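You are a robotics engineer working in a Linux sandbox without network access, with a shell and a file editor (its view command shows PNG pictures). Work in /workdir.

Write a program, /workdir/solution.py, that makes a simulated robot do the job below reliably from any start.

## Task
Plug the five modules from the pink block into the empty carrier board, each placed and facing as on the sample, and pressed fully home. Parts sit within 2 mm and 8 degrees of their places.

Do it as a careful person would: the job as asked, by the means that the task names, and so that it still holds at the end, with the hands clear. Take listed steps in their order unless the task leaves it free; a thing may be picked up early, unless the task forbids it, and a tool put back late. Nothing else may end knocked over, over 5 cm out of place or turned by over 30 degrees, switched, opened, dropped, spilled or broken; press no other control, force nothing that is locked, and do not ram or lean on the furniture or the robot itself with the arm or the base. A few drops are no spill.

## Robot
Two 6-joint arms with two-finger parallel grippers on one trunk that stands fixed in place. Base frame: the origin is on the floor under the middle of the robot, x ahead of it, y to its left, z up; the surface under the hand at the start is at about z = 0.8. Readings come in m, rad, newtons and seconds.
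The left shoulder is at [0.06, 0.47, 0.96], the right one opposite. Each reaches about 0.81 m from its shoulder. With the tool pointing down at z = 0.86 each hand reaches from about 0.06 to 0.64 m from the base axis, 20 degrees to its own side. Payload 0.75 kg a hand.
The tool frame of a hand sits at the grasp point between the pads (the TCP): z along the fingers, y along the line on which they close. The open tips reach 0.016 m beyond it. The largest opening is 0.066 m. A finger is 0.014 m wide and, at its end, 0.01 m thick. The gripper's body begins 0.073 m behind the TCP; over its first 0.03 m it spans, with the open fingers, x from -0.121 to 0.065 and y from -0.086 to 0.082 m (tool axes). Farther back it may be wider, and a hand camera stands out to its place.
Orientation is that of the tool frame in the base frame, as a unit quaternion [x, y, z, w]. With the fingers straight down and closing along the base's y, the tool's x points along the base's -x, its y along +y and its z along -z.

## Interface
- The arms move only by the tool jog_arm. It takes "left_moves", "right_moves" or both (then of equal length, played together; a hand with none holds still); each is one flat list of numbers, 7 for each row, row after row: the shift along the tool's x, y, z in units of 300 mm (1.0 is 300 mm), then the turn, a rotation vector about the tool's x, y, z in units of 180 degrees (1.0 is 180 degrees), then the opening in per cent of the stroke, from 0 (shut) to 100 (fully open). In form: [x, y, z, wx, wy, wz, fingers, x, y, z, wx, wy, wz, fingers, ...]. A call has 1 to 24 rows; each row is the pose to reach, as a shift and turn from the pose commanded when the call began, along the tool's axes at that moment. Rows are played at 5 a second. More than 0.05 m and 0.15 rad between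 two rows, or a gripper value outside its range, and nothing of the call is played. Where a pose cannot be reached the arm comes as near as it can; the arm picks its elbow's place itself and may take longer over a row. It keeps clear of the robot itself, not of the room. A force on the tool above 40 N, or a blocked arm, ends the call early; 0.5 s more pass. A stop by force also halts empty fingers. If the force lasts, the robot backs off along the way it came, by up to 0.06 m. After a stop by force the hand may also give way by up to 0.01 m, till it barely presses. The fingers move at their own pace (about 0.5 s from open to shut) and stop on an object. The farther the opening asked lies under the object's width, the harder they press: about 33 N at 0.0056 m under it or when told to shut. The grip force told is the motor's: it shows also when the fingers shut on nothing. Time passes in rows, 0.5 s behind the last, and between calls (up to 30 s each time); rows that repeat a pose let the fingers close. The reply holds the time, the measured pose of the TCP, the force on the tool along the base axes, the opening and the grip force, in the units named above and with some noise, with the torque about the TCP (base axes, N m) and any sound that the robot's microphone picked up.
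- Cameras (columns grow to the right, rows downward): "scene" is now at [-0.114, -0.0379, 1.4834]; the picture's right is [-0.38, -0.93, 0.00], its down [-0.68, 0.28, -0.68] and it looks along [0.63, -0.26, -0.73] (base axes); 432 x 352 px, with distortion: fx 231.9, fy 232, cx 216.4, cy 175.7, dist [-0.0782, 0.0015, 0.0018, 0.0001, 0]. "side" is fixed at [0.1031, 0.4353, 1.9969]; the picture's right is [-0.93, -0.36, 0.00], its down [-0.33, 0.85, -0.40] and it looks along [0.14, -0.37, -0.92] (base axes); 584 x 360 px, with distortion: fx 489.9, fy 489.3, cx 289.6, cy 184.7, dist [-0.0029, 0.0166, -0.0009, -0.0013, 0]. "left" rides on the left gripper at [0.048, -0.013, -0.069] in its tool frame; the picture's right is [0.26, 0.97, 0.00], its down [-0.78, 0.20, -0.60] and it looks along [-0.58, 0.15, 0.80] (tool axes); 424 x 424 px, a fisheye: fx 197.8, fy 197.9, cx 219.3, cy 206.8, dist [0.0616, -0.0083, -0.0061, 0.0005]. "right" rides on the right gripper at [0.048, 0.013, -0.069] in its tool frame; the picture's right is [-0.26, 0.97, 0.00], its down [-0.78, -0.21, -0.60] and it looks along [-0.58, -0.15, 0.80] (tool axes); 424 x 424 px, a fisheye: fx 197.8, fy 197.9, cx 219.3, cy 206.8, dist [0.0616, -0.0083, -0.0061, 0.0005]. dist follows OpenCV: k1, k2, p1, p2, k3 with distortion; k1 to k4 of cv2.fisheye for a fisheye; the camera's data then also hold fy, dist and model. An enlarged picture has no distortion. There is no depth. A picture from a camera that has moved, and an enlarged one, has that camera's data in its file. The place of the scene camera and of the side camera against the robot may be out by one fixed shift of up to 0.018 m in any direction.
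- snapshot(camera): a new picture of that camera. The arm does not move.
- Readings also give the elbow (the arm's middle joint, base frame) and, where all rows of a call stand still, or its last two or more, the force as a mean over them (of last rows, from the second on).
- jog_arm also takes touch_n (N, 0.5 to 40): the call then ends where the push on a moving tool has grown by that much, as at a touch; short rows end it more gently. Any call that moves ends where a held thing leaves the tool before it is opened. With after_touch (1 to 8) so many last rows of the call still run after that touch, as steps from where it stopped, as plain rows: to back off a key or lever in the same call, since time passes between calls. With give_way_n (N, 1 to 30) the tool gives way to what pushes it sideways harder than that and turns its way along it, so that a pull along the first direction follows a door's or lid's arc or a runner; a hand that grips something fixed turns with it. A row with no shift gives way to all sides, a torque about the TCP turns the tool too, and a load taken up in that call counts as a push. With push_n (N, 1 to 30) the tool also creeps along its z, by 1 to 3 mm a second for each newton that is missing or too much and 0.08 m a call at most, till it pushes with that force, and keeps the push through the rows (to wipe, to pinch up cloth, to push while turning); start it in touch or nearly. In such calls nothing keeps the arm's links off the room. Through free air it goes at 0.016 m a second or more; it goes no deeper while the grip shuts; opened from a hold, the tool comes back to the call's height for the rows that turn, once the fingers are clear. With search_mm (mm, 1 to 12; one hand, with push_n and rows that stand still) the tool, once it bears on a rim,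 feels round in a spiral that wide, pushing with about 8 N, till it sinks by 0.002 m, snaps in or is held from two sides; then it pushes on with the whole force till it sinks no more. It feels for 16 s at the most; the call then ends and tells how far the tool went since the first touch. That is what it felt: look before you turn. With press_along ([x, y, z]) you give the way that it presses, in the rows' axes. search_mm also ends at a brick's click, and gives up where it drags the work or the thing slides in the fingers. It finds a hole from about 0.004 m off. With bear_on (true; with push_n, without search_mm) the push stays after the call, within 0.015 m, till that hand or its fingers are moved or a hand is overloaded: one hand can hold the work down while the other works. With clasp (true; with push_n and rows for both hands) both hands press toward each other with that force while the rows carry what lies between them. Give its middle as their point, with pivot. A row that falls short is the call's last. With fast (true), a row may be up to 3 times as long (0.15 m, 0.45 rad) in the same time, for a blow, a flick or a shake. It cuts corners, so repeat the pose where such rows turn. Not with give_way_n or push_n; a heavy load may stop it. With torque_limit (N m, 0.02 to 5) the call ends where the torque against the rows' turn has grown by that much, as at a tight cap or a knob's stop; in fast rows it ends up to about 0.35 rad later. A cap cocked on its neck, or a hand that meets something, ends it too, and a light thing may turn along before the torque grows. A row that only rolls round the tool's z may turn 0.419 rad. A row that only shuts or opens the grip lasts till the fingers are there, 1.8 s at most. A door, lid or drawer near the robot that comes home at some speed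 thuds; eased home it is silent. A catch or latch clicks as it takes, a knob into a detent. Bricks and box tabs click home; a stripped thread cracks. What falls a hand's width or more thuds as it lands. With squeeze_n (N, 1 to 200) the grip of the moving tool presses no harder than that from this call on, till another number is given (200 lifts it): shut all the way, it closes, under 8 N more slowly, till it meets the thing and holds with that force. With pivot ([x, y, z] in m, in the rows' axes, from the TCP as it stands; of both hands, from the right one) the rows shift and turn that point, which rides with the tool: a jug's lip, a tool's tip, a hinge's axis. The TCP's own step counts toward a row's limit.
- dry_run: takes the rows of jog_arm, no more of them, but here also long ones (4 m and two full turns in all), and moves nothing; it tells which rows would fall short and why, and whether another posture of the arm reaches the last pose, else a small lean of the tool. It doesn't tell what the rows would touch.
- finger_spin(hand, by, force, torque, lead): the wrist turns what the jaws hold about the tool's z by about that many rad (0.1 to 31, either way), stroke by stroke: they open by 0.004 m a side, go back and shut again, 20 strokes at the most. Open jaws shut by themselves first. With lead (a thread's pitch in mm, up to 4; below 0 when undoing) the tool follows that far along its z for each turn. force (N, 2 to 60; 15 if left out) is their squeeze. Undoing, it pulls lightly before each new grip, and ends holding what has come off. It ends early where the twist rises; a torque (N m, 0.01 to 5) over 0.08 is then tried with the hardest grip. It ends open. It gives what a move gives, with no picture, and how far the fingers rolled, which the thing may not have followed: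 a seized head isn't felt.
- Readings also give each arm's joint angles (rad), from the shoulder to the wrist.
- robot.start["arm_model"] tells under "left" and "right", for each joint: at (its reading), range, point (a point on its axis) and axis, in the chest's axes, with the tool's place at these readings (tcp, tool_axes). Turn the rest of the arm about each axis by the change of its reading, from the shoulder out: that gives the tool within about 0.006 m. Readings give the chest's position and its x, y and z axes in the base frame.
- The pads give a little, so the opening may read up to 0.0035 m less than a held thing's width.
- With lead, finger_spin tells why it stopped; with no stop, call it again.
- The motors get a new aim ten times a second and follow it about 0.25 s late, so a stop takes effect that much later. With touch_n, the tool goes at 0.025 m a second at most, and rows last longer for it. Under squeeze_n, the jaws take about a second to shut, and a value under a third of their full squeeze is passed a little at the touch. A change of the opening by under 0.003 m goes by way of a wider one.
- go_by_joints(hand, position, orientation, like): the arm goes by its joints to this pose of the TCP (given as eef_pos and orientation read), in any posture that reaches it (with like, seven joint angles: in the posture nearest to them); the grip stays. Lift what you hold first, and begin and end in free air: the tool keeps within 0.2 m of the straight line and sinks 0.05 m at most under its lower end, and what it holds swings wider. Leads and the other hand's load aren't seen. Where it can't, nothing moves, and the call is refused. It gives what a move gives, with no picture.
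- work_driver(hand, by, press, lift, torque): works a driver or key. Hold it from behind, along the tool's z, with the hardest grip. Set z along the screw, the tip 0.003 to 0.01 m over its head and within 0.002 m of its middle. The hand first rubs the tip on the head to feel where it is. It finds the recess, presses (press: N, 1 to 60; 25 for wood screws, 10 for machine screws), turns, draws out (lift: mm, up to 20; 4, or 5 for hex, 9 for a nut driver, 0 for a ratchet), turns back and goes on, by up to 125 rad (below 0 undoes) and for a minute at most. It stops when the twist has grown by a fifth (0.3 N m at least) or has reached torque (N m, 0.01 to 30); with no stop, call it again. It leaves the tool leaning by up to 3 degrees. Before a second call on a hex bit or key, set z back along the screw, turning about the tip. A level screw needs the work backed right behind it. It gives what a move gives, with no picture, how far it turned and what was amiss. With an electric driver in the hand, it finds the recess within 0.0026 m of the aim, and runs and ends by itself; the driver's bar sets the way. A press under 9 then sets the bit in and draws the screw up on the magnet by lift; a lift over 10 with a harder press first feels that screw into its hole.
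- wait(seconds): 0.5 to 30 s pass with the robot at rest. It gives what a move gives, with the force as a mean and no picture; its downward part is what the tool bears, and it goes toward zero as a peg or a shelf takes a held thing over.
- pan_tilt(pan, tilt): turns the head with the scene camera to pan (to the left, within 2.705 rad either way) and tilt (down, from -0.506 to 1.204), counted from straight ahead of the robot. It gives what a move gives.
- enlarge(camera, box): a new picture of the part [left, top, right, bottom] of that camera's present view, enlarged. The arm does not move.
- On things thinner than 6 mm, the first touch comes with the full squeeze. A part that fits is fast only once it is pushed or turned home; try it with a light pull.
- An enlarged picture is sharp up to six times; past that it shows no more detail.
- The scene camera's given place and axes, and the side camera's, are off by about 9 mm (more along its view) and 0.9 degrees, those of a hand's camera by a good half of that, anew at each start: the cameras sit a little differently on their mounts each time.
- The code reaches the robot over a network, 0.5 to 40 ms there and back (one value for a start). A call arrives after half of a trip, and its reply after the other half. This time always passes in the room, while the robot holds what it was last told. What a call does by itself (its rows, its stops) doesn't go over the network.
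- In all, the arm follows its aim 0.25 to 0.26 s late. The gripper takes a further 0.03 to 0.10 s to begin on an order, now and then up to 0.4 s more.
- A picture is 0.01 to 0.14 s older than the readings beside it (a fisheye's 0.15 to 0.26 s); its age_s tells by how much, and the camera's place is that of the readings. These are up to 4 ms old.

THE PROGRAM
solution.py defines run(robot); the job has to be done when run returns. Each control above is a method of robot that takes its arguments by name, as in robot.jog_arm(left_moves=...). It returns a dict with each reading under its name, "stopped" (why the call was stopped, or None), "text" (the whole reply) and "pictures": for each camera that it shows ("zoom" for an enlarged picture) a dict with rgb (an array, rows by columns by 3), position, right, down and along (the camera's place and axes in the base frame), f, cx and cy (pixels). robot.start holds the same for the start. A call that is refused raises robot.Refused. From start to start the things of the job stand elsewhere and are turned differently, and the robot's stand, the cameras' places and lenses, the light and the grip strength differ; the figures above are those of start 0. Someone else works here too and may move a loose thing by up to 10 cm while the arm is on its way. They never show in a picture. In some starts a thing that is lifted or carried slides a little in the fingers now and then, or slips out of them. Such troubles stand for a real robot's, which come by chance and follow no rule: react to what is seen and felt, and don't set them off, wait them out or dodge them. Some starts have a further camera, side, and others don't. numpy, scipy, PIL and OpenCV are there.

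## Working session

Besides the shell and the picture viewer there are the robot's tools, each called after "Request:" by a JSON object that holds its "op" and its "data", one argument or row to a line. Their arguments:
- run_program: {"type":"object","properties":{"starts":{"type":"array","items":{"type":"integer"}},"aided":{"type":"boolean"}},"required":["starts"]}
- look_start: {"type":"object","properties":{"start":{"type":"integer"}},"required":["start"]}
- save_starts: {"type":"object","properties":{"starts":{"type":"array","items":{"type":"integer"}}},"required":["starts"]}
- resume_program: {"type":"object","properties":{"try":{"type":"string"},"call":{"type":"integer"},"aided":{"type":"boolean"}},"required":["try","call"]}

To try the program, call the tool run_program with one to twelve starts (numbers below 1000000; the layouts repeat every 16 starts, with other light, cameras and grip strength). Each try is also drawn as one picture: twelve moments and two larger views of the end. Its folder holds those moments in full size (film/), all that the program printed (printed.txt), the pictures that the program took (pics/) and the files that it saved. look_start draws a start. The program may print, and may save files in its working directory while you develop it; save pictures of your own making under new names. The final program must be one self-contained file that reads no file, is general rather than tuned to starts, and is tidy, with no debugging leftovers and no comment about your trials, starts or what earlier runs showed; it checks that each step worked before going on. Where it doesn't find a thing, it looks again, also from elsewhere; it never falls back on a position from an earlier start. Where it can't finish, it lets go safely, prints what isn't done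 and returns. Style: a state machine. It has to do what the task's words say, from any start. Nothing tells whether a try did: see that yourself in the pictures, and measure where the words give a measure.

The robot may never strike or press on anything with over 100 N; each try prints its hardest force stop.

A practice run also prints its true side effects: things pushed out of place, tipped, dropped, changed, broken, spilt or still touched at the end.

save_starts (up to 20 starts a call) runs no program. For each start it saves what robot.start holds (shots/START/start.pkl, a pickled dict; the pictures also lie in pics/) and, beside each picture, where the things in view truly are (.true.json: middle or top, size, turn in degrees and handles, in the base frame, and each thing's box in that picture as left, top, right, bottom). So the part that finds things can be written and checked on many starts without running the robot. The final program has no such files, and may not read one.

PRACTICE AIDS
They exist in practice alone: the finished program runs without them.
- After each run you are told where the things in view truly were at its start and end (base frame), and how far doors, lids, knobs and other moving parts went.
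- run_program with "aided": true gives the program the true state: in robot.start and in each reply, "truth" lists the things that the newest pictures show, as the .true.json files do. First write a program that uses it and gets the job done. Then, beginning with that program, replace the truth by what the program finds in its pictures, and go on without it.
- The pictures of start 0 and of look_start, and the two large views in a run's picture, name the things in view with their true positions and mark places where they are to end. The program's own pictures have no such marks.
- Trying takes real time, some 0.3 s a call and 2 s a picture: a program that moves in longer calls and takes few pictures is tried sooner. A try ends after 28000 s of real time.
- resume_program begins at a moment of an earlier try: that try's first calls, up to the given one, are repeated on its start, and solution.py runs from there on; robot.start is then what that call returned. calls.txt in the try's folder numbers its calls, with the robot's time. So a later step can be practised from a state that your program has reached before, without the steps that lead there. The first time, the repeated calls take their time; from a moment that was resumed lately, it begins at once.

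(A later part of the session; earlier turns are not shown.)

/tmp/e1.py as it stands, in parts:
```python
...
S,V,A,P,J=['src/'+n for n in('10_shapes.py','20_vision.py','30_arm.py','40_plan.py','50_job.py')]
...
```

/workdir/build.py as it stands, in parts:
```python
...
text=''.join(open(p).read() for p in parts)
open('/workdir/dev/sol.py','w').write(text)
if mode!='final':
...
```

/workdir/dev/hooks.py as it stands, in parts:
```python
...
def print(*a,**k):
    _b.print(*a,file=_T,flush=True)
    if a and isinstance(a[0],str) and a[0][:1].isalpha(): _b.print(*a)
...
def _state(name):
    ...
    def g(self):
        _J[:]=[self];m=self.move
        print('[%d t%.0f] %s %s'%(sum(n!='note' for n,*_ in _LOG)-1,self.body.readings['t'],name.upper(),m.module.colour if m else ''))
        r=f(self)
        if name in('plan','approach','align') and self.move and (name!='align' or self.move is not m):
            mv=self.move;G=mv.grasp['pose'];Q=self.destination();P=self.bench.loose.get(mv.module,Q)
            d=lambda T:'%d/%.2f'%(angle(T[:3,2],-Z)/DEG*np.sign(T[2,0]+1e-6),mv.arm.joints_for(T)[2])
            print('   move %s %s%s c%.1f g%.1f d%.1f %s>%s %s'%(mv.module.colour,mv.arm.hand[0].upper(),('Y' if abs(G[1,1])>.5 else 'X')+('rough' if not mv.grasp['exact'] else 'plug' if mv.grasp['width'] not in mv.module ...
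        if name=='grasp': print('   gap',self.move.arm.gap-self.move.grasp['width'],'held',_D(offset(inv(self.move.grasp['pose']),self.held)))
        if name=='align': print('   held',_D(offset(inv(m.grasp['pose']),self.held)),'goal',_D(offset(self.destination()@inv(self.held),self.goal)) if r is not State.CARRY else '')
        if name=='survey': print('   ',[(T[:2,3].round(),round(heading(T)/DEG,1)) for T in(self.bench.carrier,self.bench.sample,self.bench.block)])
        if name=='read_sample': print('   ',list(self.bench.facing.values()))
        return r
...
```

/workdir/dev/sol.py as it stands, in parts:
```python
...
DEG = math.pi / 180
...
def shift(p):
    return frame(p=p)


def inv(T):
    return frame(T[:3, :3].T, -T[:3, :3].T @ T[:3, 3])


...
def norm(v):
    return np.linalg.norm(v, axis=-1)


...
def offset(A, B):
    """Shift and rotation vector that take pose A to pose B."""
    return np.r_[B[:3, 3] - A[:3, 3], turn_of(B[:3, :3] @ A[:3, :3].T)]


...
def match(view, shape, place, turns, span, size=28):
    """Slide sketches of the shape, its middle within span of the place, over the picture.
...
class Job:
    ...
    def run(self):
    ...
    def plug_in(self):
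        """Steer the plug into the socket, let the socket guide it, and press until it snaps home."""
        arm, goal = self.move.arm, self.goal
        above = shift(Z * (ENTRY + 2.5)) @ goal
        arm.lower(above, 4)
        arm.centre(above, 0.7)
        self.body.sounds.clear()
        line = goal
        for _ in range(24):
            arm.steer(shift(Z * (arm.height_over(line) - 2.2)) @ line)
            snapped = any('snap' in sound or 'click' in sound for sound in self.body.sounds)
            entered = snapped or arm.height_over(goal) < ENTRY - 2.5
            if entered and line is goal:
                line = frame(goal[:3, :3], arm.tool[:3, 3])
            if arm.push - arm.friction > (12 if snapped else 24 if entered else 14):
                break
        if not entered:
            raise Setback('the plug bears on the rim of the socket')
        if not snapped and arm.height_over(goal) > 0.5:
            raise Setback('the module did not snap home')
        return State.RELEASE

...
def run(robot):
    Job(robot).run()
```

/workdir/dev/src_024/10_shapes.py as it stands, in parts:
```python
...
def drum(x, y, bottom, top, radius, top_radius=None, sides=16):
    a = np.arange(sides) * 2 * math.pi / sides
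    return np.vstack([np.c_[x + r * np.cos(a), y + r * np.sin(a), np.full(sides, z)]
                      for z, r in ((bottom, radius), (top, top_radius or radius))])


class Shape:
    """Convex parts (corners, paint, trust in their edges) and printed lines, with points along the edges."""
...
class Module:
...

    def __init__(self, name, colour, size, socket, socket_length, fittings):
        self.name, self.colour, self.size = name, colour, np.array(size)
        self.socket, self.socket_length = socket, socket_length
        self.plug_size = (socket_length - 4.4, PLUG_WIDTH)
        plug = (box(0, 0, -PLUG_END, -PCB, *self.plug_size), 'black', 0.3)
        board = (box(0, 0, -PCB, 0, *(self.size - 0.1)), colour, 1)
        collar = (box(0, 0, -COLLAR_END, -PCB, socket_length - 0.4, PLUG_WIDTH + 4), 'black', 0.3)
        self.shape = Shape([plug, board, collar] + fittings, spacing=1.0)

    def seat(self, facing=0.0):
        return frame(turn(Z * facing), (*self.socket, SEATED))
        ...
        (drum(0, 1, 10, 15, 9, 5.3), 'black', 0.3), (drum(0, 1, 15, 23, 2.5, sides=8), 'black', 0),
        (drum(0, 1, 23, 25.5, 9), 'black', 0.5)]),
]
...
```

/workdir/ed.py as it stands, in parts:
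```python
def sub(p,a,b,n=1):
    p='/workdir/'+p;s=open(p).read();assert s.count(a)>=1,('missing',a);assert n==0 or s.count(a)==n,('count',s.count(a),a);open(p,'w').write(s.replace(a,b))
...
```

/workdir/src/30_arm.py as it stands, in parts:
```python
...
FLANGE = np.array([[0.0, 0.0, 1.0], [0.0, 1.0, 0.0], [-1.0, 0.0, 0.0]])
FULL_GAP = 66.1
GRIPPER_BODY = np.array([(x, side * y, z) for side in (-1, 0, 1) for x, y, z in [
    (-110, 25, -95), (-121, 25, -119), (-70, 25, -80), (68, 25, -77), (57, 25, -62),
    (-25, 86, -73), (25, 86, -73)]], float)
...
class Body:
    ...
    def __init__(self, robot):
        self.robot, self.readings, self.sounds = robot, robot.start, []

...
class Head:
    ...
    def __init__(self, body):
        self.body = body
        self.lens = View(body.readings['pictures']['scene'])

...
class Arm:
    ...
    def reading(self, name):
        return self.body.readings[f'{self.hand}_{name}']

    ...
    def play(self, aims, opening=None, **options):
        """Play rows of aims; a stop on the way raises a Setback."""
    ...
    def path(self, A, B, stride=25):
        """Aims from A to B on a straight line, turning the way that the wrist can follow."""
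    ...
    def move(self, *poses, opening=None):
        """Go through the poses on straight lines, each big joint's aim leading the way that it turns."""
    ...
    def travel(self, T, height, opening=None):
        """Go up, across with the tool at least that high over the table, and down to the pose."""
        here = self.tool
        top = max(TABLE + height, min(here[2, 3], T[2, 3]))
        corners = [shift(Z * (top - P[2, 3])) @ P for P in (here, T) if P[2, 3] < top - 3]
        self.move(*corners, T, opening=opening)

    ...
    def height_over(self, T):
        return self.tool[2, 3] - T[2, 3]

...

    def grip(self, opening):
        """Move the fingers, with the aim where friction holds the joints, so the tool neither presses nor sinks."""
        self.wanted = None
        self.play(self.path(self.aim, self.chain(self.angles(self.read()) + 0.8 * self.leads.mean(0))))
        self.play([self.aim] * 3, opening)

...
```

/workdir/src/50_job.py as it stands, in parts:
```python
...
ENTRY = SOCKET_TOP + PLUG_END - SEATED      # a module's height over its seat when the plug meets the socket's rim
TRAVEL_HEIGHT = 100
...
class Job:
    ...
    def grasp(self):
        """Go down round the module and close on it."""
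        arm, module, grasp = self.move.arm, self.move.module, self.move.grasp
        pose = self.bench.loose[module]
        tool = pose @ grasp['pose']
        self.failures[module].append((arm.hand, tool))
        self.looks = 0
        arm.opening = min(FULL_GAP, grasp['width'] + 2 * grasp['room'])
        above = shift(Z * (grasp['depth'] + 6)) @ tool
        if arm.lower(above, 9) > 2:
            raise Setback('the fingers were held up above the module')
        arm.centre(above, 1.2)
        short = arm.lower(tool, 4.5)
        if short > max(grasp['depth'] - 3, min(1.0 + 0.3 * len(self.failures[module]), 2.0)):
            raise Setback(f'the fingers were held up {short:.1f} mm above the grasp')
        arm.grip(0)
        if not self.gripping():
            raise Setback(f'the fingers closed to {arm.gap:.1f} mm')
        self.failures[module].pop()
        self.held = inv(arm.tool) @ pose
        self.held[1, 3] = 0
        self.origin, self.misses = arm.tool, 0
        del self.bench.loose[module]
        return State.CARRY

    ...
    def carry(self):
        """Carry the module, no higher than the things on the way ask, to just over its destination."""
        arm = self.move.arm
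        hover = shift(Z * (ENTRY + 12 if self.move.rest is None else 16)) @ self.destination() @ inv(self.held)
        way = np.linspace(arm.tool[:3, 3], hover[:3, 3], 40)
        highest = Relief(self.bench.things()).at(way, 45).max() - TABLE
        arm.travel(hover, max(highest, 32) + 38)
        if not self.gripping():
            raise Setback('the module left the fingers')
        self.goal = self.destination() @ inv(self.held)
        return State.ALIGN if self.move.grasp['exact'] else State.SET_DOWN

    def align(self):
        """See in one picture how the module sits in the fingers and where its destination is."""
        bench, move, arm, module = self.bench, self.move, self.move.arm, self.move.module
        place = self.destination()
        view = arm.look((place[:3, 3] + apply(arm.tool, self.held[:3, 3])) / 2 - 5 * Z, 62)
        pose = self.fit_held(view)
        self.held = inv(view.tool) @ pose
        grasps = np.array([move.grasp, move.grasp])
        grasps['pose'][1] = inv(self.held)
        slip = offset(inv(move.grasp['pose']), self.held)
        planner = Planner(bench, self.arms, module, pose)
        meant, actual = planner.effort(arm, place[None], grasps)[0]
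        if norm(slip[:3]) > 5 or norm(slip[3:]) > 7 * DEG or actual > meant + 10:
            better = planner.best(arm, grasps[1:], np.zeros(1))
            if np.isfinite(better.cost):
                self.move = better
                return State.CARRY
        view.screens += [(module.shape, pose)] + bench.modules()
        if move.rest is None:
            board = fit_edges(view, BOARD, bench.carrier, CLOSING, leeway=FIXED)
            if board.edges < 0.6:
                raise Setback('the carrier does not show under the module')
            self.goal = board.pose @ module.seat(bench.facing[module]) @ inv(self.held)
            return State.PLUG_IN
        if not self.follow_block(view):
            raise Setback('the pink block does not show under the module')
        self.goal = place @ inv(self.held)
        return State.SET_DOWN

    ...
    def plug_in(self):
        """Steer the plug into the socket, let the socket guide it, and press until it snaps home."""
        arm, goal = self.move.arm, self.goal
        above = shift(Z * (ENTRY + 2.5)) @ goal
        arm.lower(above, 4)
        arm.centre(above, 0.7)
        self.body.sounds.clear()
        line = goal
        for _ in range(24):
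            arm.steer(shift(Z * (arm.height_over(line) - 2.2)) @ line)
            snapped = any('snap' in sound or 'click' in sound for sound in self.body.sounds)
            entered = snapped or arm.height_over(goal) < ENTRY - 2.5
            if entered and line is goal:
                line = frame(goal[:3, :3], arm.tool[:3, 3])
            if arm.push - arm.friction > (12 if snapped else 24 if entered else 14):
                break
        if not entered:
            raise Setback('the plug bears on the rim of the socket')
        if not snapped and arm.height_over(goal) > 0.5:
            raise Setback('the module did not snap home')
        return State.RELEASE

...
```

```bash
cd /workdir; cat > /tmp/b.py <<'E'
import glob,re,collections
rows=collections.defaultdict(list)
for f in sorted(glob.glob('runs/*/trace.txt')):
    st=None;held=None;rest=None;sd=False
    for l in open(f):
        m=re.match(r'\[(\d+) t\d+\] (\w+) ?(\w*)',l)
        if m:
            st=m[2]
            if st=='SET_DOWN':sd=True
            if st in('PLUG_IN','GRASP'):sd=False
        m=re.match(r'   move (\w+) (\w+) .*REST(\d+)',l)
        if m:rest=(m[1],m[2],int(m[3]))
        m=re.match(r'     fit fit_held (\w+) .*tilt ([\d.]+)',l)
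        if m:held=float(m[2])
        m=re.match(r'     fit identify (\w+) .*tilt ([\d.]+)',l)
        if m and st=='INSPECT' and sd and rest:
            rows[rest[0],rest[1][1:],rest[2]].append((f.split('/')[1],round(held or -1),round(float(m[2]))));sd=False
for k in sorted(rows):
    v=rows[k]
    print(k,len(v),' '.join('%d>%d'%(a,b) for r,a,b in v if k[2]>3 or b>8))
E
python3 /tmp/b.py
```

```text
('blue', 'X', 0) 19 1>38 0>39 0>39 0>40 0>40 1>39 2>40 1>38 1>41 2>39 1>39 0>39 0>38 1>39
('blue', 'X', 1) 6 
('blue', 'X', 2) 13 1>39 1>39 1>39 2>39 2>39 2>39 -1>39 3>39
('blue', 'X', 4) 7 4>39 4>39 5>0 5>0 4>38 3>39 4>39
('blue', 'X', 14) 2 15>39 15>0
('blue', 'X', 40) 1 40>39
('blue', 'X', 41) 3 41>37 43>41 41>37
('blue', 'X', 78) 1 54>38
('blue', 'Xplug', 82) 1 86>39
('blue', 'Xplug', 180) 1 180>179
('blue', 'Xrough', 0) 1 -1>38
('blue', 'Y', 0) 10 4>39 1>39 4>39
('blue', 'Y', 1) 9 5>39
('blue', 'Y', 2) 4 3>39 0>39
('blue', 'Y', 4) 5 5>39 4>39 4>0 6>39 6>0
('blue', 'Yplug', 84) 1 86>0
('blue', 'Yplug', 180) 1 178>178
('blue', 'Yrough', 0) 3 -1>40 -1>39
('green', 'X', 0) 7 
('green', 'X', 59) 2 60>65 60>56
('green', 'Xplug', 180) 1 175>179
('green', 'Y', 0) 3 
('green', 'Y', 14) 2 15>56 17>0
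('green', 'Y', 46) 3 46>43 46>56 48>43
('green', 'Y', 59) 1 61>33
('green', 'Yplug', 180) 2 177>178 179>176
('green', 'Yrough', 0) 4 
('purple', 'X', 0) 6 
('purple', 'X', 14) 1 15>0
('purple', 'X', 52) 1 53>47
('purple', 'Xplug', 100) 1 100>49
('purple', 'Y', 0) 12 
('purple', 'Y', 14) 1 15>0
('purple', 'Yplug', 180) 1 178>178
('purple', 'Yrough', 0) 4 
('red', 'Xrough', 0) 1 
('red', 'Y', 0) 11 
('red', 'Y', 14) 2 11>0 16>0
('red', 'Y', 60) 11 60>56 60>101 59>101 60>98 58>101 60>101 66>105 60>101 60>101 60>101 61>56
('red', 'Y', 101) 1 102>99
('red', 'Yrough', 0) 3 
('yellow', 'X', 0) 12 0>39
('yellow', 'Y', 0) 3 
('yellow', 'Y', 14) 1 15>0
('yellow', 'Y', 15) 1 14>3
('yellow', 'Yrough', 0) 3 2>39
('yellow', 'Yrough', 14) 1 4>0
```

```bash
cd /workdir; cat > /tmp/c.py <<'E'
import glob,re,numpy as np
n=0
for f in sorted(glob.glob('runs/*/trace.txt')):
    st=None;g=None;mv=None;run=f.split('/')[1]
    for l in open(f):
        m=re.match(r'\[(\d+) t\d+\] (\w+) ?(\w*)',l)
        if m: st=m[2];call=m[1]
        if l.startswith('   move') and st!='ALIGN':mv=l.strip()[5:]
        m=re.match(r'   gap (\S+) held \[(.*)\]',l)
        if m:g=np.array(m[2].split(),float);first=True;continue
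        m=re.match(r'   held \[(.*?)\]',l)
        if m and g is not None:
            h=np.array(m[1].split(),float);n+=1
            if np.linalg.norm(h[3:])>6.5 or np.linalg.norm(h[:3])>6: print(run,int(run.split('start')[1])%16,call,mv,h,'' if first else 'later')
            first=False
        if 'left the fingers' in l or 'not show in the fingers' in l: print(run,int(run.split('start')[1])%16,call,mv,l.strip())
print(n)
E
python3 /tmp/c.py; grep -l -e 'left the' -e 'left the tool' runs/*/printed.txt | tr '\n' ' '
```

```text
014_start6 6 330 green RY c25.4 g1.5 d2.5 0/1.50>0/0.55 [ 2.6  0.2 -2.7  6.6  2.7  0.5] 
014_start7 7 283 green RY c0.7 g0.0 d5.5 -11/1.14>-12/0.87 [ 2.9 -0.3 -6.   3.5 -0.4  0.3] 
015_start29 13 242 red LY c0.7 g0.0 d5.5 -5/0.74>-6/1.51 [ -1.1   0.2  -5.8  -1.3 -22.5  -0.8] 
015_start29 13 245 red LY c0.7 g0.0 d5.5 -5/0.74>-6/1.51 [-1.2  0.   5.4  1.8 22.5  0.8] later
016_start33 1 116 blue LY c0.0 g0.0 d5.5 0/1.65>0/1.80 [-5.7  0.6 12.6 -1.2 35.5 -2.1] 
017_start35 3 100 green RY c0.0 g0.0 d5.5 0/1.01>0/0.89 [  8.5   0.1  13.   -2.4 -46.    0.6] 
017_start35 3 132 yellow RY c0.0 g0.0 d5.5 0/1.93>0/1.12 [  6.3  -0.3   7.9  -7.6 -27.5  -1.8] 
017_start40 8 178 red LX c8.5 g3.5 d2.5 23/0.71>24/0.90 [ 5.6  0.  -6.3  2.5  0.2  0.9] 
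017_start42 10 317 blue LXplug c41.8 g1.0 d5.5 1/1.17>0/0.89 REST180 [ 0.7  0.4  1.3 -1.4 17.4  3.6] 
018_start20 4 223 blue RX c23.6 g5.3 d5.5 -3/0.51>-42/1.22 REST0 [-3.2  0.1 -8.1 -1.  -1.3  0.2] 
018_start20 4 253 blue LX c6.8 g2.5 d2.5 -37/0.80>0/0.89 [-5.5  0.1 -3.7 -1.9  3.4  0.8] 
018_start20 4 443 green LY c6.2 g0.0 d5.5 29/0.77>29/0.94 [ 5.7 -0.  -2.5 -0.6  3.3 -0.9] 
018_start38 6 239 green RY c0.7 g0.0 d5.5 -11/1.30>-12/0.87 [ 0.9 -0.2 -2.6 -6.8  0.3  1.8] 
018_start38 6 241 green RY c0.7 g0.0 d5.5 -11/1.30>-12/0.87 [  0.5  -0.1  -4.9   1.7 -13.6   2.2] later
018_start38 6 243 green RY c0.7 g0.0 d5.5 -11/1.30>-12/0.87 [-0.5 -0.   1.  -5.9 -0.6 -2.8] later
023_start50 2 123 yellow RY c3.4 g0.0 d5.5 -23/1.64>-24/0.74 [-3.5 -0.3  5.8 -0.6 17.3 -0.2] 
023_start53 5 238 green RY c6.9 g0.0 d5.5 -12/0.81>-12/1.26 REST0 [ 2.7  0.  -1.   8.   0.3 -1.6] 
023_start57 9 453 green RX c13.9 g1.0 d5.5 26/1.30>-29/1.11 REST0 [-2.9 -1.   5.6  1.9 -2.6  1.2] 
023_start63 15 316 purple RXplug c32.2 g1.0 d5.5 38/1.21>-50/0.85 REST100 [ 2.4  0.   0.2 -6.4 -0.2 -2.8] 
029_start310009 9 116 green RY c4.5 g0.0 d5.5 -27/1.14>-29/0.76 [-1.5  1.3 -4.7 -5.1 -7.8 -2.8] 
029_start310009 9 148 green RY c2.9 g0.0 d5.5 11/0.93>-29/0.76 [ 0.1  0.5 -6.  -1.9 -5.1 -1.2] 
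477
runs/017_start38/printed.txt runs/027_start330004/printed.txt 
```

```bash
cd /workdir; for f in runs/0{1[4-9],2[0-9]}_*/printed.txt; do n=$(grep -c -e 'plug_in' $f); [ $n -gt 0 ] && echo "$(dirname $f | cut -d/ -f2): $(grep -e plug_in $f | sed 's/plug_in //; s/the module did not//; s/the plug bears on the//; s/of the socket//' | tr '\n' ';')"; done; cat > /tmp/d.py <<'E'
import glob,re,numpy as np
H=[];S=[]
for f in sorted(glob.glob('runs/0[12]*/trace.txt')):
    if f<'runs/016':continue
    st=None;first=False;run=f.split('/')[1];snap=None
    for l in open(f):
        m=re.match(r'\[(\d+) t\d+\] (\w+) ?(\w*)',l)
        if m:
            if st=='PLUG_IN' and m[2]=='RELEASE': S.append((run,m[3],snap,last))
            st=m[2];snap=None
        if st=='PLUG_IN':
            m=re.match(r' +\[(.*)\] (\S+) ?(.*)',l)
            if m:
                last=float(m[1].split()[2])
                if m[3] and snap is None:snap=(last,m[3])
        if l.startswith('   gap'):first=True
        m=re.match(r'   held \[(.*?)\]',l)
        if m and first:H.append(np.array(m[1].split(),float));first=False
H=np.array(H);print(len(H));print(np.percentile(H,[1,5,25,50,75,95,99],axis=0).round(1))
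print(len(S),[s for s in S if s[2] is None]);print(np.percentile([s[2][0] for s in S if s[2]],[0,5,50,95,100]),set(s[2][1] for s in S if s[2]))
E
python3 /tmp/d.py
```

```text
014_start10: (keypad):  rim ;
014_start8: (thumbstick):  rim ;
016_start38: (radio):  rim ;
021_start113: (controller):  rim ;
022_start11097: (screen):  rim ;
022_start3138: (keypad):  rim ;
022_start5412: (radio):  rim ;
024_start42820: (keypad):  snap home;(keypad):  snap home;(keypad):  snap home;(keypad):  snap home;
027_start310009: (radio):  snap home;
029_start350004: (controller):  snap home;(controller):  snap home;(controller):  snap home;(controller):  snap home;
319
[[-4.3 -1.1 -5.1 -5.8 -6.  -2.6]
 [-3.  -0.6 -3.7 -2.9 -2.3 -1.3]
 [-1.5 -0.2 -2.2 -1.  -0.6 -0.3]
 [-0.5 -0.1 -1.2  0.   0.   0. ]
 [ 0.6  0.2 -0.4  0.8  0.4  0.4]
 [ 2.4  0.5  1.4  2.3  1.6  1.1]
 [ 5.5  0.7  5.8  4.   4.2  1.9]]
125 []
[-2.6 -0.9  0.4  1.8  4.8] {'snap'}
```

```bash
cd /workdir; cp -r src dev/src_027; cd dev; cat > /tmp/e.py <<'E'
import sys; sys.path[:0]=['/workdir','/workdir/dev']
from ed import *
import os; os.chdir('/workdir')
sub('src/10_shapes.py',"def __init__(self, name, colour, size, socket, socket_length, fittings):","def __init__(self, name, colour, size, socket, socket_length, fittings, top_heavy=0):")
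sub('src/10_shapes.py',"""        self.shape = Shape([plug, board, collar] + fittings, spacing=1.0)
""","""        self.shape = Shape([plug, board, collar] + fittings, spacing=1.0)
        self.shape.centroid += top_heavy * Z    # its weight lies that much higher than its bulk
""")
sub('src/10_shapes.py',"""(drum(0, 1, 23, 25.5, 9), 'black', 0.5)]),""","""(drum(0, 1, 23, 25.5, 9), 'black', 0.5)], top_heavy=3),""")
sub('src/30_arm.py',"""FULL_GAP = 66.1
""","""FULL_GAP = 66.1
LIGHT, FIRM = 8, 200    # limits of the squeeze in N: a board that slips from a light grip drops, and does not spring away
""")
sub('src/30_arm.py',"def grip(self, opening):","def grip(self, opening, squeeze=FIRM):")
sub('src/30_arm.py',"self.play([self.aim] * 3, opening)","self.play([self.aim] * 3, opening, squeeze_n=squeeze)")
sub('src/50_job.py',"""        arm.grip(0)
""","""        arm.grip(0, LIGHT)
""")
sub('src/50_job.py',"""        slip = offset(inv(move.grasp['pose']), self.held)
""","""        slip = offset(inv(move.grasp['pose']), self.held)
        grasps['exact'][1] = abs(slip[3]) < 10 * DEG    # rolled between the pads, it cannot be squeezed and pressed
""")
sub('src/50_job.py',"""        above = shift(Z * (ENTRY + 2.5)) @ goal
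""","""        above = shift(Z * (ENTRY + 2.5)) @ goal
        arm.grip(0, FIRM)
""")
sub('src/50_job.py',"""        if not snapped and arm.height_over(goal) > 0.5:
""","""        if not snapped:
            self.misses += 1
""")
E
python3 /tmp/e.py; cd ..; cat ed.py build.py; cat dev/trailer.py | head -60
```

```text
def sub(p,a,b,n=1):
    p='/workdir/'+p;s=open(p).read();assert s.count(a)>=1,('missing',a);assert n==0 or s.count(a)==n,('count',s.count(a),a);open(p,'w').write(s.replace(a,b))
def between(p,a,b,new):
    p='/workdir/'+p;s=open(p).read();i=s.index(a);j=s.index(b,i+1) if b else len(s);open(p,'w').write(s[:i]+new+s[j:])
import sys,glob
mode=sys.argv[1]
parts=sorted(glob.glob('/workdir/src/[0-9]*.py'))
text=''.join(open(p).read() for p in parts)
open('/workdir/dev/sol.py','w').write(text)
if mode!='final':
    text+=open('/workdir/dev/hooks.py').read()
    if mode!='dev': text+=open(f'/workdir/dev/inject_{mode}.py').read()
    text+=open('/workdir/dev/trailer.py').read()
open('/workdir/solution.py','w').write(text.rstrip()+'\n')

# ---- dev logging (not in the final file)
import pickle as _pk, time as _time, traceback as _tb, inspect as _ins
np.set_printoptions(precision=2, suppress=True, linewidth=200)
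_LOG = []
class _Spy:
    def __init__(s, robot): s._r = robot; s.start = robot.start; s.Refused = robot.Refused; _LOG.append(('start', {}, robot.start, ''))
    def __getattr__(s, name):
        def f(**k):
            r = getattr(s._r, name)(**k)
            _LOG.append((name, k, r, '<'.join(x.function for x in _ins.stack(0)[2:7]))); return r
        return f
def note(kind, **k): _LOG.append(('note', k, {}, kind))
_run = run
def run(robot):
    t = _time.time(); c = _time.process_time()
    try: _run(_Spy(robot))
    except Exception: _tb.print_exc(file=__import__('sys').stdout)
    finally:
        _pk.dump(_LOG, open('log.pkl', 'wb'))
        print('wall %.0f cpu %.0f pictures %d' % (_time.time() - t, _time.process_time() - c, sum(n in ('enlarge', 'snapshot') for n, *_ in _LOG)))
```

```bash
cd /workdir/dev; cat > /tmp/e.py <<'E'
import sys; sys.path[:0]=['/workdir','/workdir/dev']
from ed import *
sub('src/30_arm.py',"def grip(self, opening, squeeze=FIRM):","def grip(self, opening, **options):")
sub('src/30_arm.py',"self.play([self.aim] * 3, opening, squeeze_n=squeeze)","self.play([self.aim] * 3, opening, **options)")
sub('src/30_arm.py',"""LIGHT, FIRM = 8, 200    # limits of the squeeze in N: a board that slips from a light grip drops, and does not spring away
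""","""LIGHT, FIRM = 8, 200    # limits of the squeeze in N; a board that slips from a firm grip can spring away
""")
sub('src/50_job.py',"arm.grip(0, LIGHT)","arm.grip(0, squeeze_n=LIGHT)")
sub('src/50_job.py',"arm.grip(0, FIRM)","arm.grip(0, squeeze_n=FIRM)")
sub('src/50_job.py',"""        grasps['exact'][1] = abs(slip[3]) < 10 * DEG    # rolled between the pads, it cannot be squeezed and pressed
""","")
sub('src/50_job.py',"""        grasps['pose'][1] = inv(self.held)
""","""        rolled = abs(self.held[1, 2]) > math.sin(10 * DEG)      # askew between the pads, it bears no firm grip
        grasps['pose'][1], grasps['exact'][1] = inv(self.held), not rolled
""")
sub('src/50_job.py',"if norm(slip[:3]) > 5 or norm(slip[3:]) > 7 * DEG or actual > meant + 10:","if rolled or norm(slip[:3]) > 5 or norm(slip[3:]) > 7 * DEG or actual > meant + 10:")
sub('src/50_job.py',"""        arm = self.move.arm
        arm.travel(shift(Z * 20) @ self.origin, TRAVEL_HEIGHT)
""","""        arm = self.move.arm
        arm.grip(0, squeeze_n=LIGHT)
        arm.travel(shift(Z * 20) @ self.origin, TRAVEL_HEIGHT)
""")
sub('dev/hooks.py',"""        if name=='grasp': print('   gap',""","""        if name in('grasp','carry','plug_in'): print('   grip %.1f mm %.1f N'%(m.arm.gap-m.grasp['width'],m.arm.reading('grasp_force')))
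        if name=='grasp': print('   gap',""")
E
python3 /tmp/e.py; cd ..; python3 build.py dev; sed -n 1,60p dev/tp.py
```

```text
from dbg import *
from layouts import layout
import sys
def bench_of(s):
    d=layout(s);b=Bench();c=1000*np.array(d['pink antistatic block']['centre']);R=turn(-Z*np.pi/2)
    if s==13:c[0]=428
    if s==15:c[:2]=378,-16
    b.carrier=frame(R,(c[0]-6,c[1]+146,812));b.sample=shift((0,170,0))@b.carrier
    t=d['pink antistatic block'];b.block=frame(turn(Z*t['yaw']*DEG),(*1000*np.array(t['centre'][:2]),809))
    for m in MODULES:
        t=[t for n,t in d.items() if m.name in n and 'module' in n][0];b.facing[m]=0
        R=turn(Z*t['yaw']*DEG)@turn(X*t.get('tilt',0)*DEG);z=1000*t['foot_top_z'][0]+m.shape.height(R)
        b.loose[m]=frame(R,np.array([*1000*np.array(t['centre'][:2]),z])-R@m.shape.middle)
    return b
def describe(mv,b):
    G=mv.grasp['pose'];P=b.loose[mv.module];Q=b.seat(mv.module) if mv.rest is None else b.block@mv.rest
    ax=('Y' if abs(G[1,1])>.5 else 'X')+('rough' if not mv.grasp['exact'] else 'plug' if mv.grasp['width'] not in mv.module.size else '');f=lambda T:'%d/%.2f'%(angle(T[:3,2],-Z)/DEG*np.sign(T[2,0]+1e-6),mv.arm.joints_for(T)[2])
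    return '%s %s%s c%.1f g%.1f %s>%s %s'%(mv.module.colour[:3],mv.arm.hand[0].upper(),ax,mv.cost,mv.grasp['cost'],f(P@G),f(Q@G),'' if mv.rest is None else 'REST%d'%(angle(mv.rest[:3,2],Z)/DEG))
if __name__=='__main__':
  for s in (map(int,sys.argv[1:]) if sys.argv[1:] else range(16)):
    class R:start=pickle.load(open(f'/workdir/shots/{s}/start.pkl','rb'))
    body=Body(R);arms=[Arm(body,h) for h in('left','right')];b=bench_of(s);out=[];t0=time.time()
    job=Job(R);job.bench=b
    for k in range(14):
        if not b.loose:break
        if job.plan() is not State.APPROACH:out.append('STUCK');break
        mv=job.move;out.append(describe(mv,b))
        if mv.rest is None: del b.loose[mv.module];b.mounted[mv.module]=mv.module.seat()
        else:
            P=b.block@mv.rest
            if 10<angle(P[:3,2],Z)/DEG<20:P=frame(turn(Z*heading(P)),(*P[:2,3],821))
            b.loose[mv.module]=P
    print(s,'%.0fs'%(time.time()-t0),' | '.join(out),flush=True)
```

Request:
{"op": "run_program", "data": {
  "starts": [310009,330004,35,33,38,29],
  "aided": true
}}

```text
start 310009: the program ran to its end; ended at 681 s after 473 calls; force stops 0; side effects: none; picture: runs/030_start310009/film.png
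truly, at the start (base frame, m): purple controller module middle [0.542, -0.017, 0.808], turned -6.0 degrees; green radio module middle [0.521, -0.139, 0.808], turned 162.0 degrees; red thumbstick module middle [0.317, 0.018, 0.812], turned 19.0 degrees; blue screen module middle [0.336, -0.075, 0.807], turned 110.0 degrees; yellow keypad module middle [0.554, 0.071, 0.81], turned 61.0 degrees; pink antistatic block middle [0.428, -0.066, 0.804], turned -90.0 degrees; white trackball middle [0.525, -0.214, 0.818], turned -62.0 degrees; black parts tray middle [0.525, -0.214, 0.808], turned -62.0 degrees; flux brush middle [0.6, 0.0, 0.808], turned -90.0 degrees; small green lead board middle [0.68, -0.15, 0.804], turned -90.0 degrees
truly, at the end (base frame, m): purple controller module middle [0.453, 0.112, 0.82], turned -90.0 degrees; green radio module middle [0.453, 0.05, 0.82], turned -91.0 degrees; red thumbstick module middle [0.405, 0.135, 0.833], turned -90.0 degrees; blue screen module middle [0.405, 0.09, 0.82], turned -90.0 degrees; yellow keypad module middle [0.405, 0.045, 0.823], turned -90.0 degrees; direction pad middle [0.637, -0.537, 0.827], turned to 0.0 degrees (shut 0.0, open 5.0); white trackball middle [0.525, -0.214, 0.818], turned -62.0 degrees; black parts tray middle [0.525, -0.214, 0.808], turned -62.0 degrees; gamepad front shell middle [0.636, -0.556, 0.814], turned -90.0 degrees
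truly, parts that move: direction pad turns from 0 (shut) to 5 (open) degrees: 0 at the start, 0 to 0 on the way, 0 at the end
plug_in (screen): the module did not snap home
plug_in (screen): the module did not snap home
All five modules are plugged in as on the sample.
wall 899 cpu 84 pictures 62

start 330004: the program ran to its end; ended at 515 s after 377 calls; force stops 0; side effects: none; picture: runs/030_start330004/film.png
truly, at the start (base frame, m): purple controller module middle [0.408, -0.205, 0.808], turned -64.0 degrees; green radio module middle [0.555, -0.16, 0.808], turned -1.0 degrees; red thumbstick module middle [0.589, 0.053, 0.819], turned -80.0 degrees; blue screen module middle [0.378, -0.027, 0.807], turned -146.0 degrees; yellow keypad module middle [0.597, -0.043, 0.81], turned 32.0 degrees; white trackball middle [0.492, -0.22, 0.818], turned -108.0 degrees; black parts tray middle [0.492, -0.22, 0.808], turned -108.0 degrees; pink antistatic block middle [0.478, -0.066, 0.804], turned -90.0 degrees; flux brush middle [0.65, 0.0, 0.808], turned -90.0 degrees
truly, at the end (base frame, m): purple controller module middle [0.503, 0.112, 0.82], turned -90.0 degrees; green radio module middle [0.503, 0.05, 0.82], turned -90.0 degrees; red thumbstick module middle [0.455, 0.135, 0.832], turned -90.0 degrees; blue screen module middle [0.455, 0.09, 0.82], turned -90.0 degrees; yellow keypad module middle [0.455, 0.045, 0.823], turned -90.0 degrees; white trackball middle [0.492, -0.22, 0.818], turned -108.0 degrees; black parts tray middle [0.492, -0.22, 0.808], turned -108.0 degrees; direction pad middle [0.686, -0.537, 0.827], turned to 0.0 degrees (shut 0.0, open 5.0); gamepad front shell middle [0.686, -0.556, 0.814], turned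 -90.0 degrees
truly, parts that move: direction pad turns from 0 (shut) to 5 (open) degrees: 0 at the start, 0 to 0 on the way, 0 at the end
All five modules are plugged in as on the sample.
wall 698 cpu 71 pictures 55

start 35: the program ran to its end; ended at 311 s after 253 calls; force stops 0; side effects: none; picture: runs/030_start35/film.png
truly, at the start (base frame, m): purple controller module middle [0.495, -0.103, 0.808], turned 170.0 degrees; green radio module middle [0.501, -0.178, 0.808], turned -15.0 degrees; red thumbstick module middle [0.321, -0.274, 0.819], turned -164.0 degrees; blue screen module middle [0.45, -0.046, 0.807], turned -92.0 degrees; yellow keypad module middle [0.377, -0.342, 0.81], turned -99.0 degrees; pink antistatic block middle [0.378, -0.166, 0.804], turned -90.0 degrees; white trackball middle [0.452, -0.319, 0.818], turned -56.0 degrees; flux brush middle [0.55, -0.1, 0.808], turned -90.0 degrees; black parts tray middle [0.452, -0.319, 0.808], turned -56.0 degrees; sponge middle [0.65, -0.08, 0.816]; bench cloth middle [0.623, 0.138, 0.801]
truly, at the end (base frame, m): purple controller module middle [0.403, 0.012, 0.82], turned -90.0 degrees; green radio module middle [0.403, -0.049, 0.82], turned -90.0 degrees; red thumbstick module middle [0.355, 0.035, 0.832], turned -90.0 degrees; blue screen module middle [0.355, -0.01, 0.82], turned -90.0 degrees; yellow keypad module middle [0.355, -0.055, 0.823], turned -90.0 degrees; white trackball middle [0.452, -0.319, 0.818], turned -56.0 degrees; black parts tray middle [0.452, -0.319, 0.808], turned -56.0 degrees; pink antistatic block middle [0.378, -0.166, 0.804], turned -90.0 degrees; direction pad middle [0.587, -0.637, 0.827], turned to 0.0 degrees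 (shut 0.0, open 5.0); gamepad front shell middle [0.586, -0.656, 0.814], turned -90.0 degrees; small green lead board middle [0.63, -0.25, 0.804], turned -90.0 degrees; solder reel middle [0.697, -0.38, 0.813], turned -90.0 degrees
truly, parts that move: direction pad turns from 0 (shut) to 5 (open) degrees: 0 at the start, 0 to 0 on the way, 0 at the end
All five modules are plugged in as on the sample.
wall 407 cpu 32 pictures 38

start 33: the program ran to its end; ended at 432 s after 327 calls; force stops 0; side effects: none; picture: runs/030_start33/film.png
truly, at the start (base frame, m): purple controller module middle [0.457, 0.095, 0.808], turned -111.0 degrees; green radio module middle [0.233, -0.005, 0.808], turned -76.0 degrees; red thumbstick module middle [0.243, -0.087, 0.819], turned 114.0 degrees; blue screen module middle [0.243, 0.091, 0.807], turned -107.0 degrees; yellow keypad module middle [0.355, 0.107, 0.809], turned 131.0 degrees; white trackball middle [0.35, -0.136, 0.818], turned -68.0 degrees; black parts tray middle [0.35, -0.136, 0.808], turned -68.0 degrees; pink antistatic block middle [0.328, 0.034, 0.804], turned -90.0 degrees; flux brush middle [0.5, 0.1, 0.808], turned -90.0 degrees; bench cloth middle [0.573, 0.338, 0.801]; sponge middle [0.6, 0.12, 0.816]; small green lead board middle [0.58, -0.05, 0.804], turned -90.0 degrees; solder reel middle [0.647, -0.18, 0.813], turned -90.0 degrees; iron cord middle [0.75, 0.123, 0.806]; soldering iron middle [0.73, -0.05, 0.828], turned -90.0 degrees; iron rest middle [0.73, -0.068, 0.82], turned -90.0 degrees
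truly, at the end (base frame, m): purple controller module middle [0.353, 0.212, 0.82], turned -90.0 degrees; green radio module middle [0.353, 0.15, 0.82], turned -90.0 degrees; red thumbstick module middle [0.305, 0.235, 0.832], turned -90.0 degrees; blue screen module middle [0.305, 0.19, 0.82], turned -90.0 degrees; yellow keypad module middle [0.305, 0.145, 0.823], turned -90.0 degrees; direction pad middle [0.536, -0.437, 0.827], turned to 0.0 degrees (shut 0.0, open 5.0); gamepad front shell middle [0.536, -0.456, 0.814], turned -90.0 degrees; left rear paddle middle [0.525, -0.573, 0.83], slid to -0.0 (shut 0.0, open 0.001); gamepad back shell middle [0.525, -0.613, 0.821], turned -90.0 degrees; right rear paddle middle [0.525, -0.654, 0.83], slid to -0.0 (shut 0.0, open 0.001); bench cloth middle [0.573, 0.338, 0.801]; thumbstick cap middle [0.614, -0.42, 0.811], turned -90.0 degrees; clear sensor lens middle [0.622, -0.444, 0.806], turned -90.0 degrees; green circuit board middle [0.622, -0.51, 0.803], turned -90.0 degrees; grid mat middle [0.627, -0.5, 0.801], turned -90.0 degrees; right shoulder bumper middle [0.602, -0.587, 0.809], turned -90.0 degrees
truly, parts that move: direction pad turns from 0 (shut) to 5 (open) degrees: 0 at the start, 0 to 0 on the way, 0 at the end; right rear paddle slides from 0 (shut) to 1 (open) mm: -0 at the start, -0 to -0 on the way, -0 at the end; left rear paddle slides from 0 (shut) to 1 (open) mm: -0 at the start, -0 to -0 on the way, -0 at the end
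All five modules are plugged in as on the sample.
wall 605 cpu 64 pictures 52

start 38: the program ran to its end; ended at 500 s after 349 calls; force stops 0; side effects: none; picture: runs/030_start38/film.png
truly, at the start (base frame, m): purple controller module middle [0.448, -0.308, 0.808], turned 129.0 degrees; green radio module middle [0.422, -0.228, 0.808], turned -34.0 degrees; red thumbstick module middle [0.545, -0.13, 0.819], turned 31.0 degrees; blue screen module middle [0.321, -0.154, 0.807], turned 96.0 degrees; yellow keypad module middle [0.509, 0.07, 0.81], turned 155.0 degrees; white trackball middle [0.531, -0.289, 0.818], turned -77.0 degrees; black parts tray middle [0.531, -0.289, 0.808], turned -77.0 degrees; pink antistatic block middle [0.428, -0.166, 0.804], turned -90.0 degrees; flux brush middle [0.6, -0.1, 0.808], turned -90.0 degrees; small green lead board middle [0.68, -0.25, 0.804], turned -90.0 degrees
truly, at the end (base frame, m): purple controller module middle [0.453, 0.012, 0.82], turned -90.0 degrees; green radio module middle [0.453, -0.05, 0.82], turned -90.0 degrees; red thumbstick module middle [0.405, 0.035, 0.832], turned -90.0 degrees; blue screen module middle [0.405, -0.01, 0.82], turned -90.0 degrees; yellow keypad module middle [0.405, -0.055, 0.823], turned -90.0 degrees; white trackball middle [0.531, -0.289, 0.818], turned -77.0 degrees; black parts tray middle [0.531, -0.289, 0.808], turned -77.0 degrees; pink antistatic block middle [0.424, -0.168, 0.804], turned -90.0 degrees; direction pad middle [0.637, -0.637, 0.827], turned to 0.0 degrees (shut 0.0, open 5.0); gamepad front shell middle [0.636, -0.656, 0.814], turned -90.0 degrees
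truly, parts that move: direction pad turns from 0 (shut) to 5 (open) degrees: 0 at the start, 0 to 0 on the way, 0 at the end
All five modules are plugged in as on the sample.
wall 692 cpu 89 pictures 53

start 29: the program ran to its end; ended at 333 s after 250 calls; force stops 0; side effects: none; picture: runs/030_start29/film.png
truly, at the start (base frame, m): purple controller module middle [0.543, 0.229, 0.808], turned 68.0 degrees; green radio module middle [0.327, 0.03, 0.808], turned 109.0 degrees; red thumbstick module middle [0.559, -0.019, 0.819], turned -178.0 degrees; blue screen module middle [0.446, 0.048, 0.807], turned -159.0 degrees; yellow keypad module middle [0.481, -0.118, 0.81], turned -163.0 degrees; pink antistatic block middle [0.444, -0.016, 0.804], turned -91.0 degrees; white trackball middle [0.554, -0.123, 0.818], turned -105.0 degrees; black parts tray middle [0.554, -0.123, 0.808], turned -105.0 degrees; flux brush middle [0.6, 0.05, 0.808], turned -90.0 degrees; bench cloth middle [0.673, 0.288, 0.801]; small green lead board middle [0.68, -0.1, 0.804], turned -90.0 degrees; sponge middle [0.7, 0.07, 0.816]
truly, at the end (base frame, m): purple controller module middle [0.453, 0.162, 0.82], turned -90.0 degrees; green radio module middle [0.453, 0.1, 0.82], turned -90.0 degrees; red thumbstick module middle [0.405, 0.185, 0.832], turned -90.0 degrees; blue screen module middle [0.405, 0.14, 0.82], turned -90.0 degrees; yellow keypad module middle [0.405, 0.095, 0.823], turned -90.0 degrees; direction pad middle [0.637, -0.487, 0.827], turned to 0.0 degrees (shut 0.0, open 5.0); gamepad front shell middle [0.636, -0.506, 0.814], turned -90.0 degrees; gamepad back shell middle [0.625, -0.663, 0.821], turned -90.0 degrees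; bench cloth middle [0.673, 0.288, 0.801]; thumbstick cap middle [0.714, -0.47, 0.811], turned -90.0 degrees
truly, parts that move: direction pad turns from 0 (shut) to 5 (open) degrees: 0 at the start, 0 to 0 on the way, 0 at the end
All five modules are plugged in as on the sample.
wall 430 cpu 34 pictures 40
```

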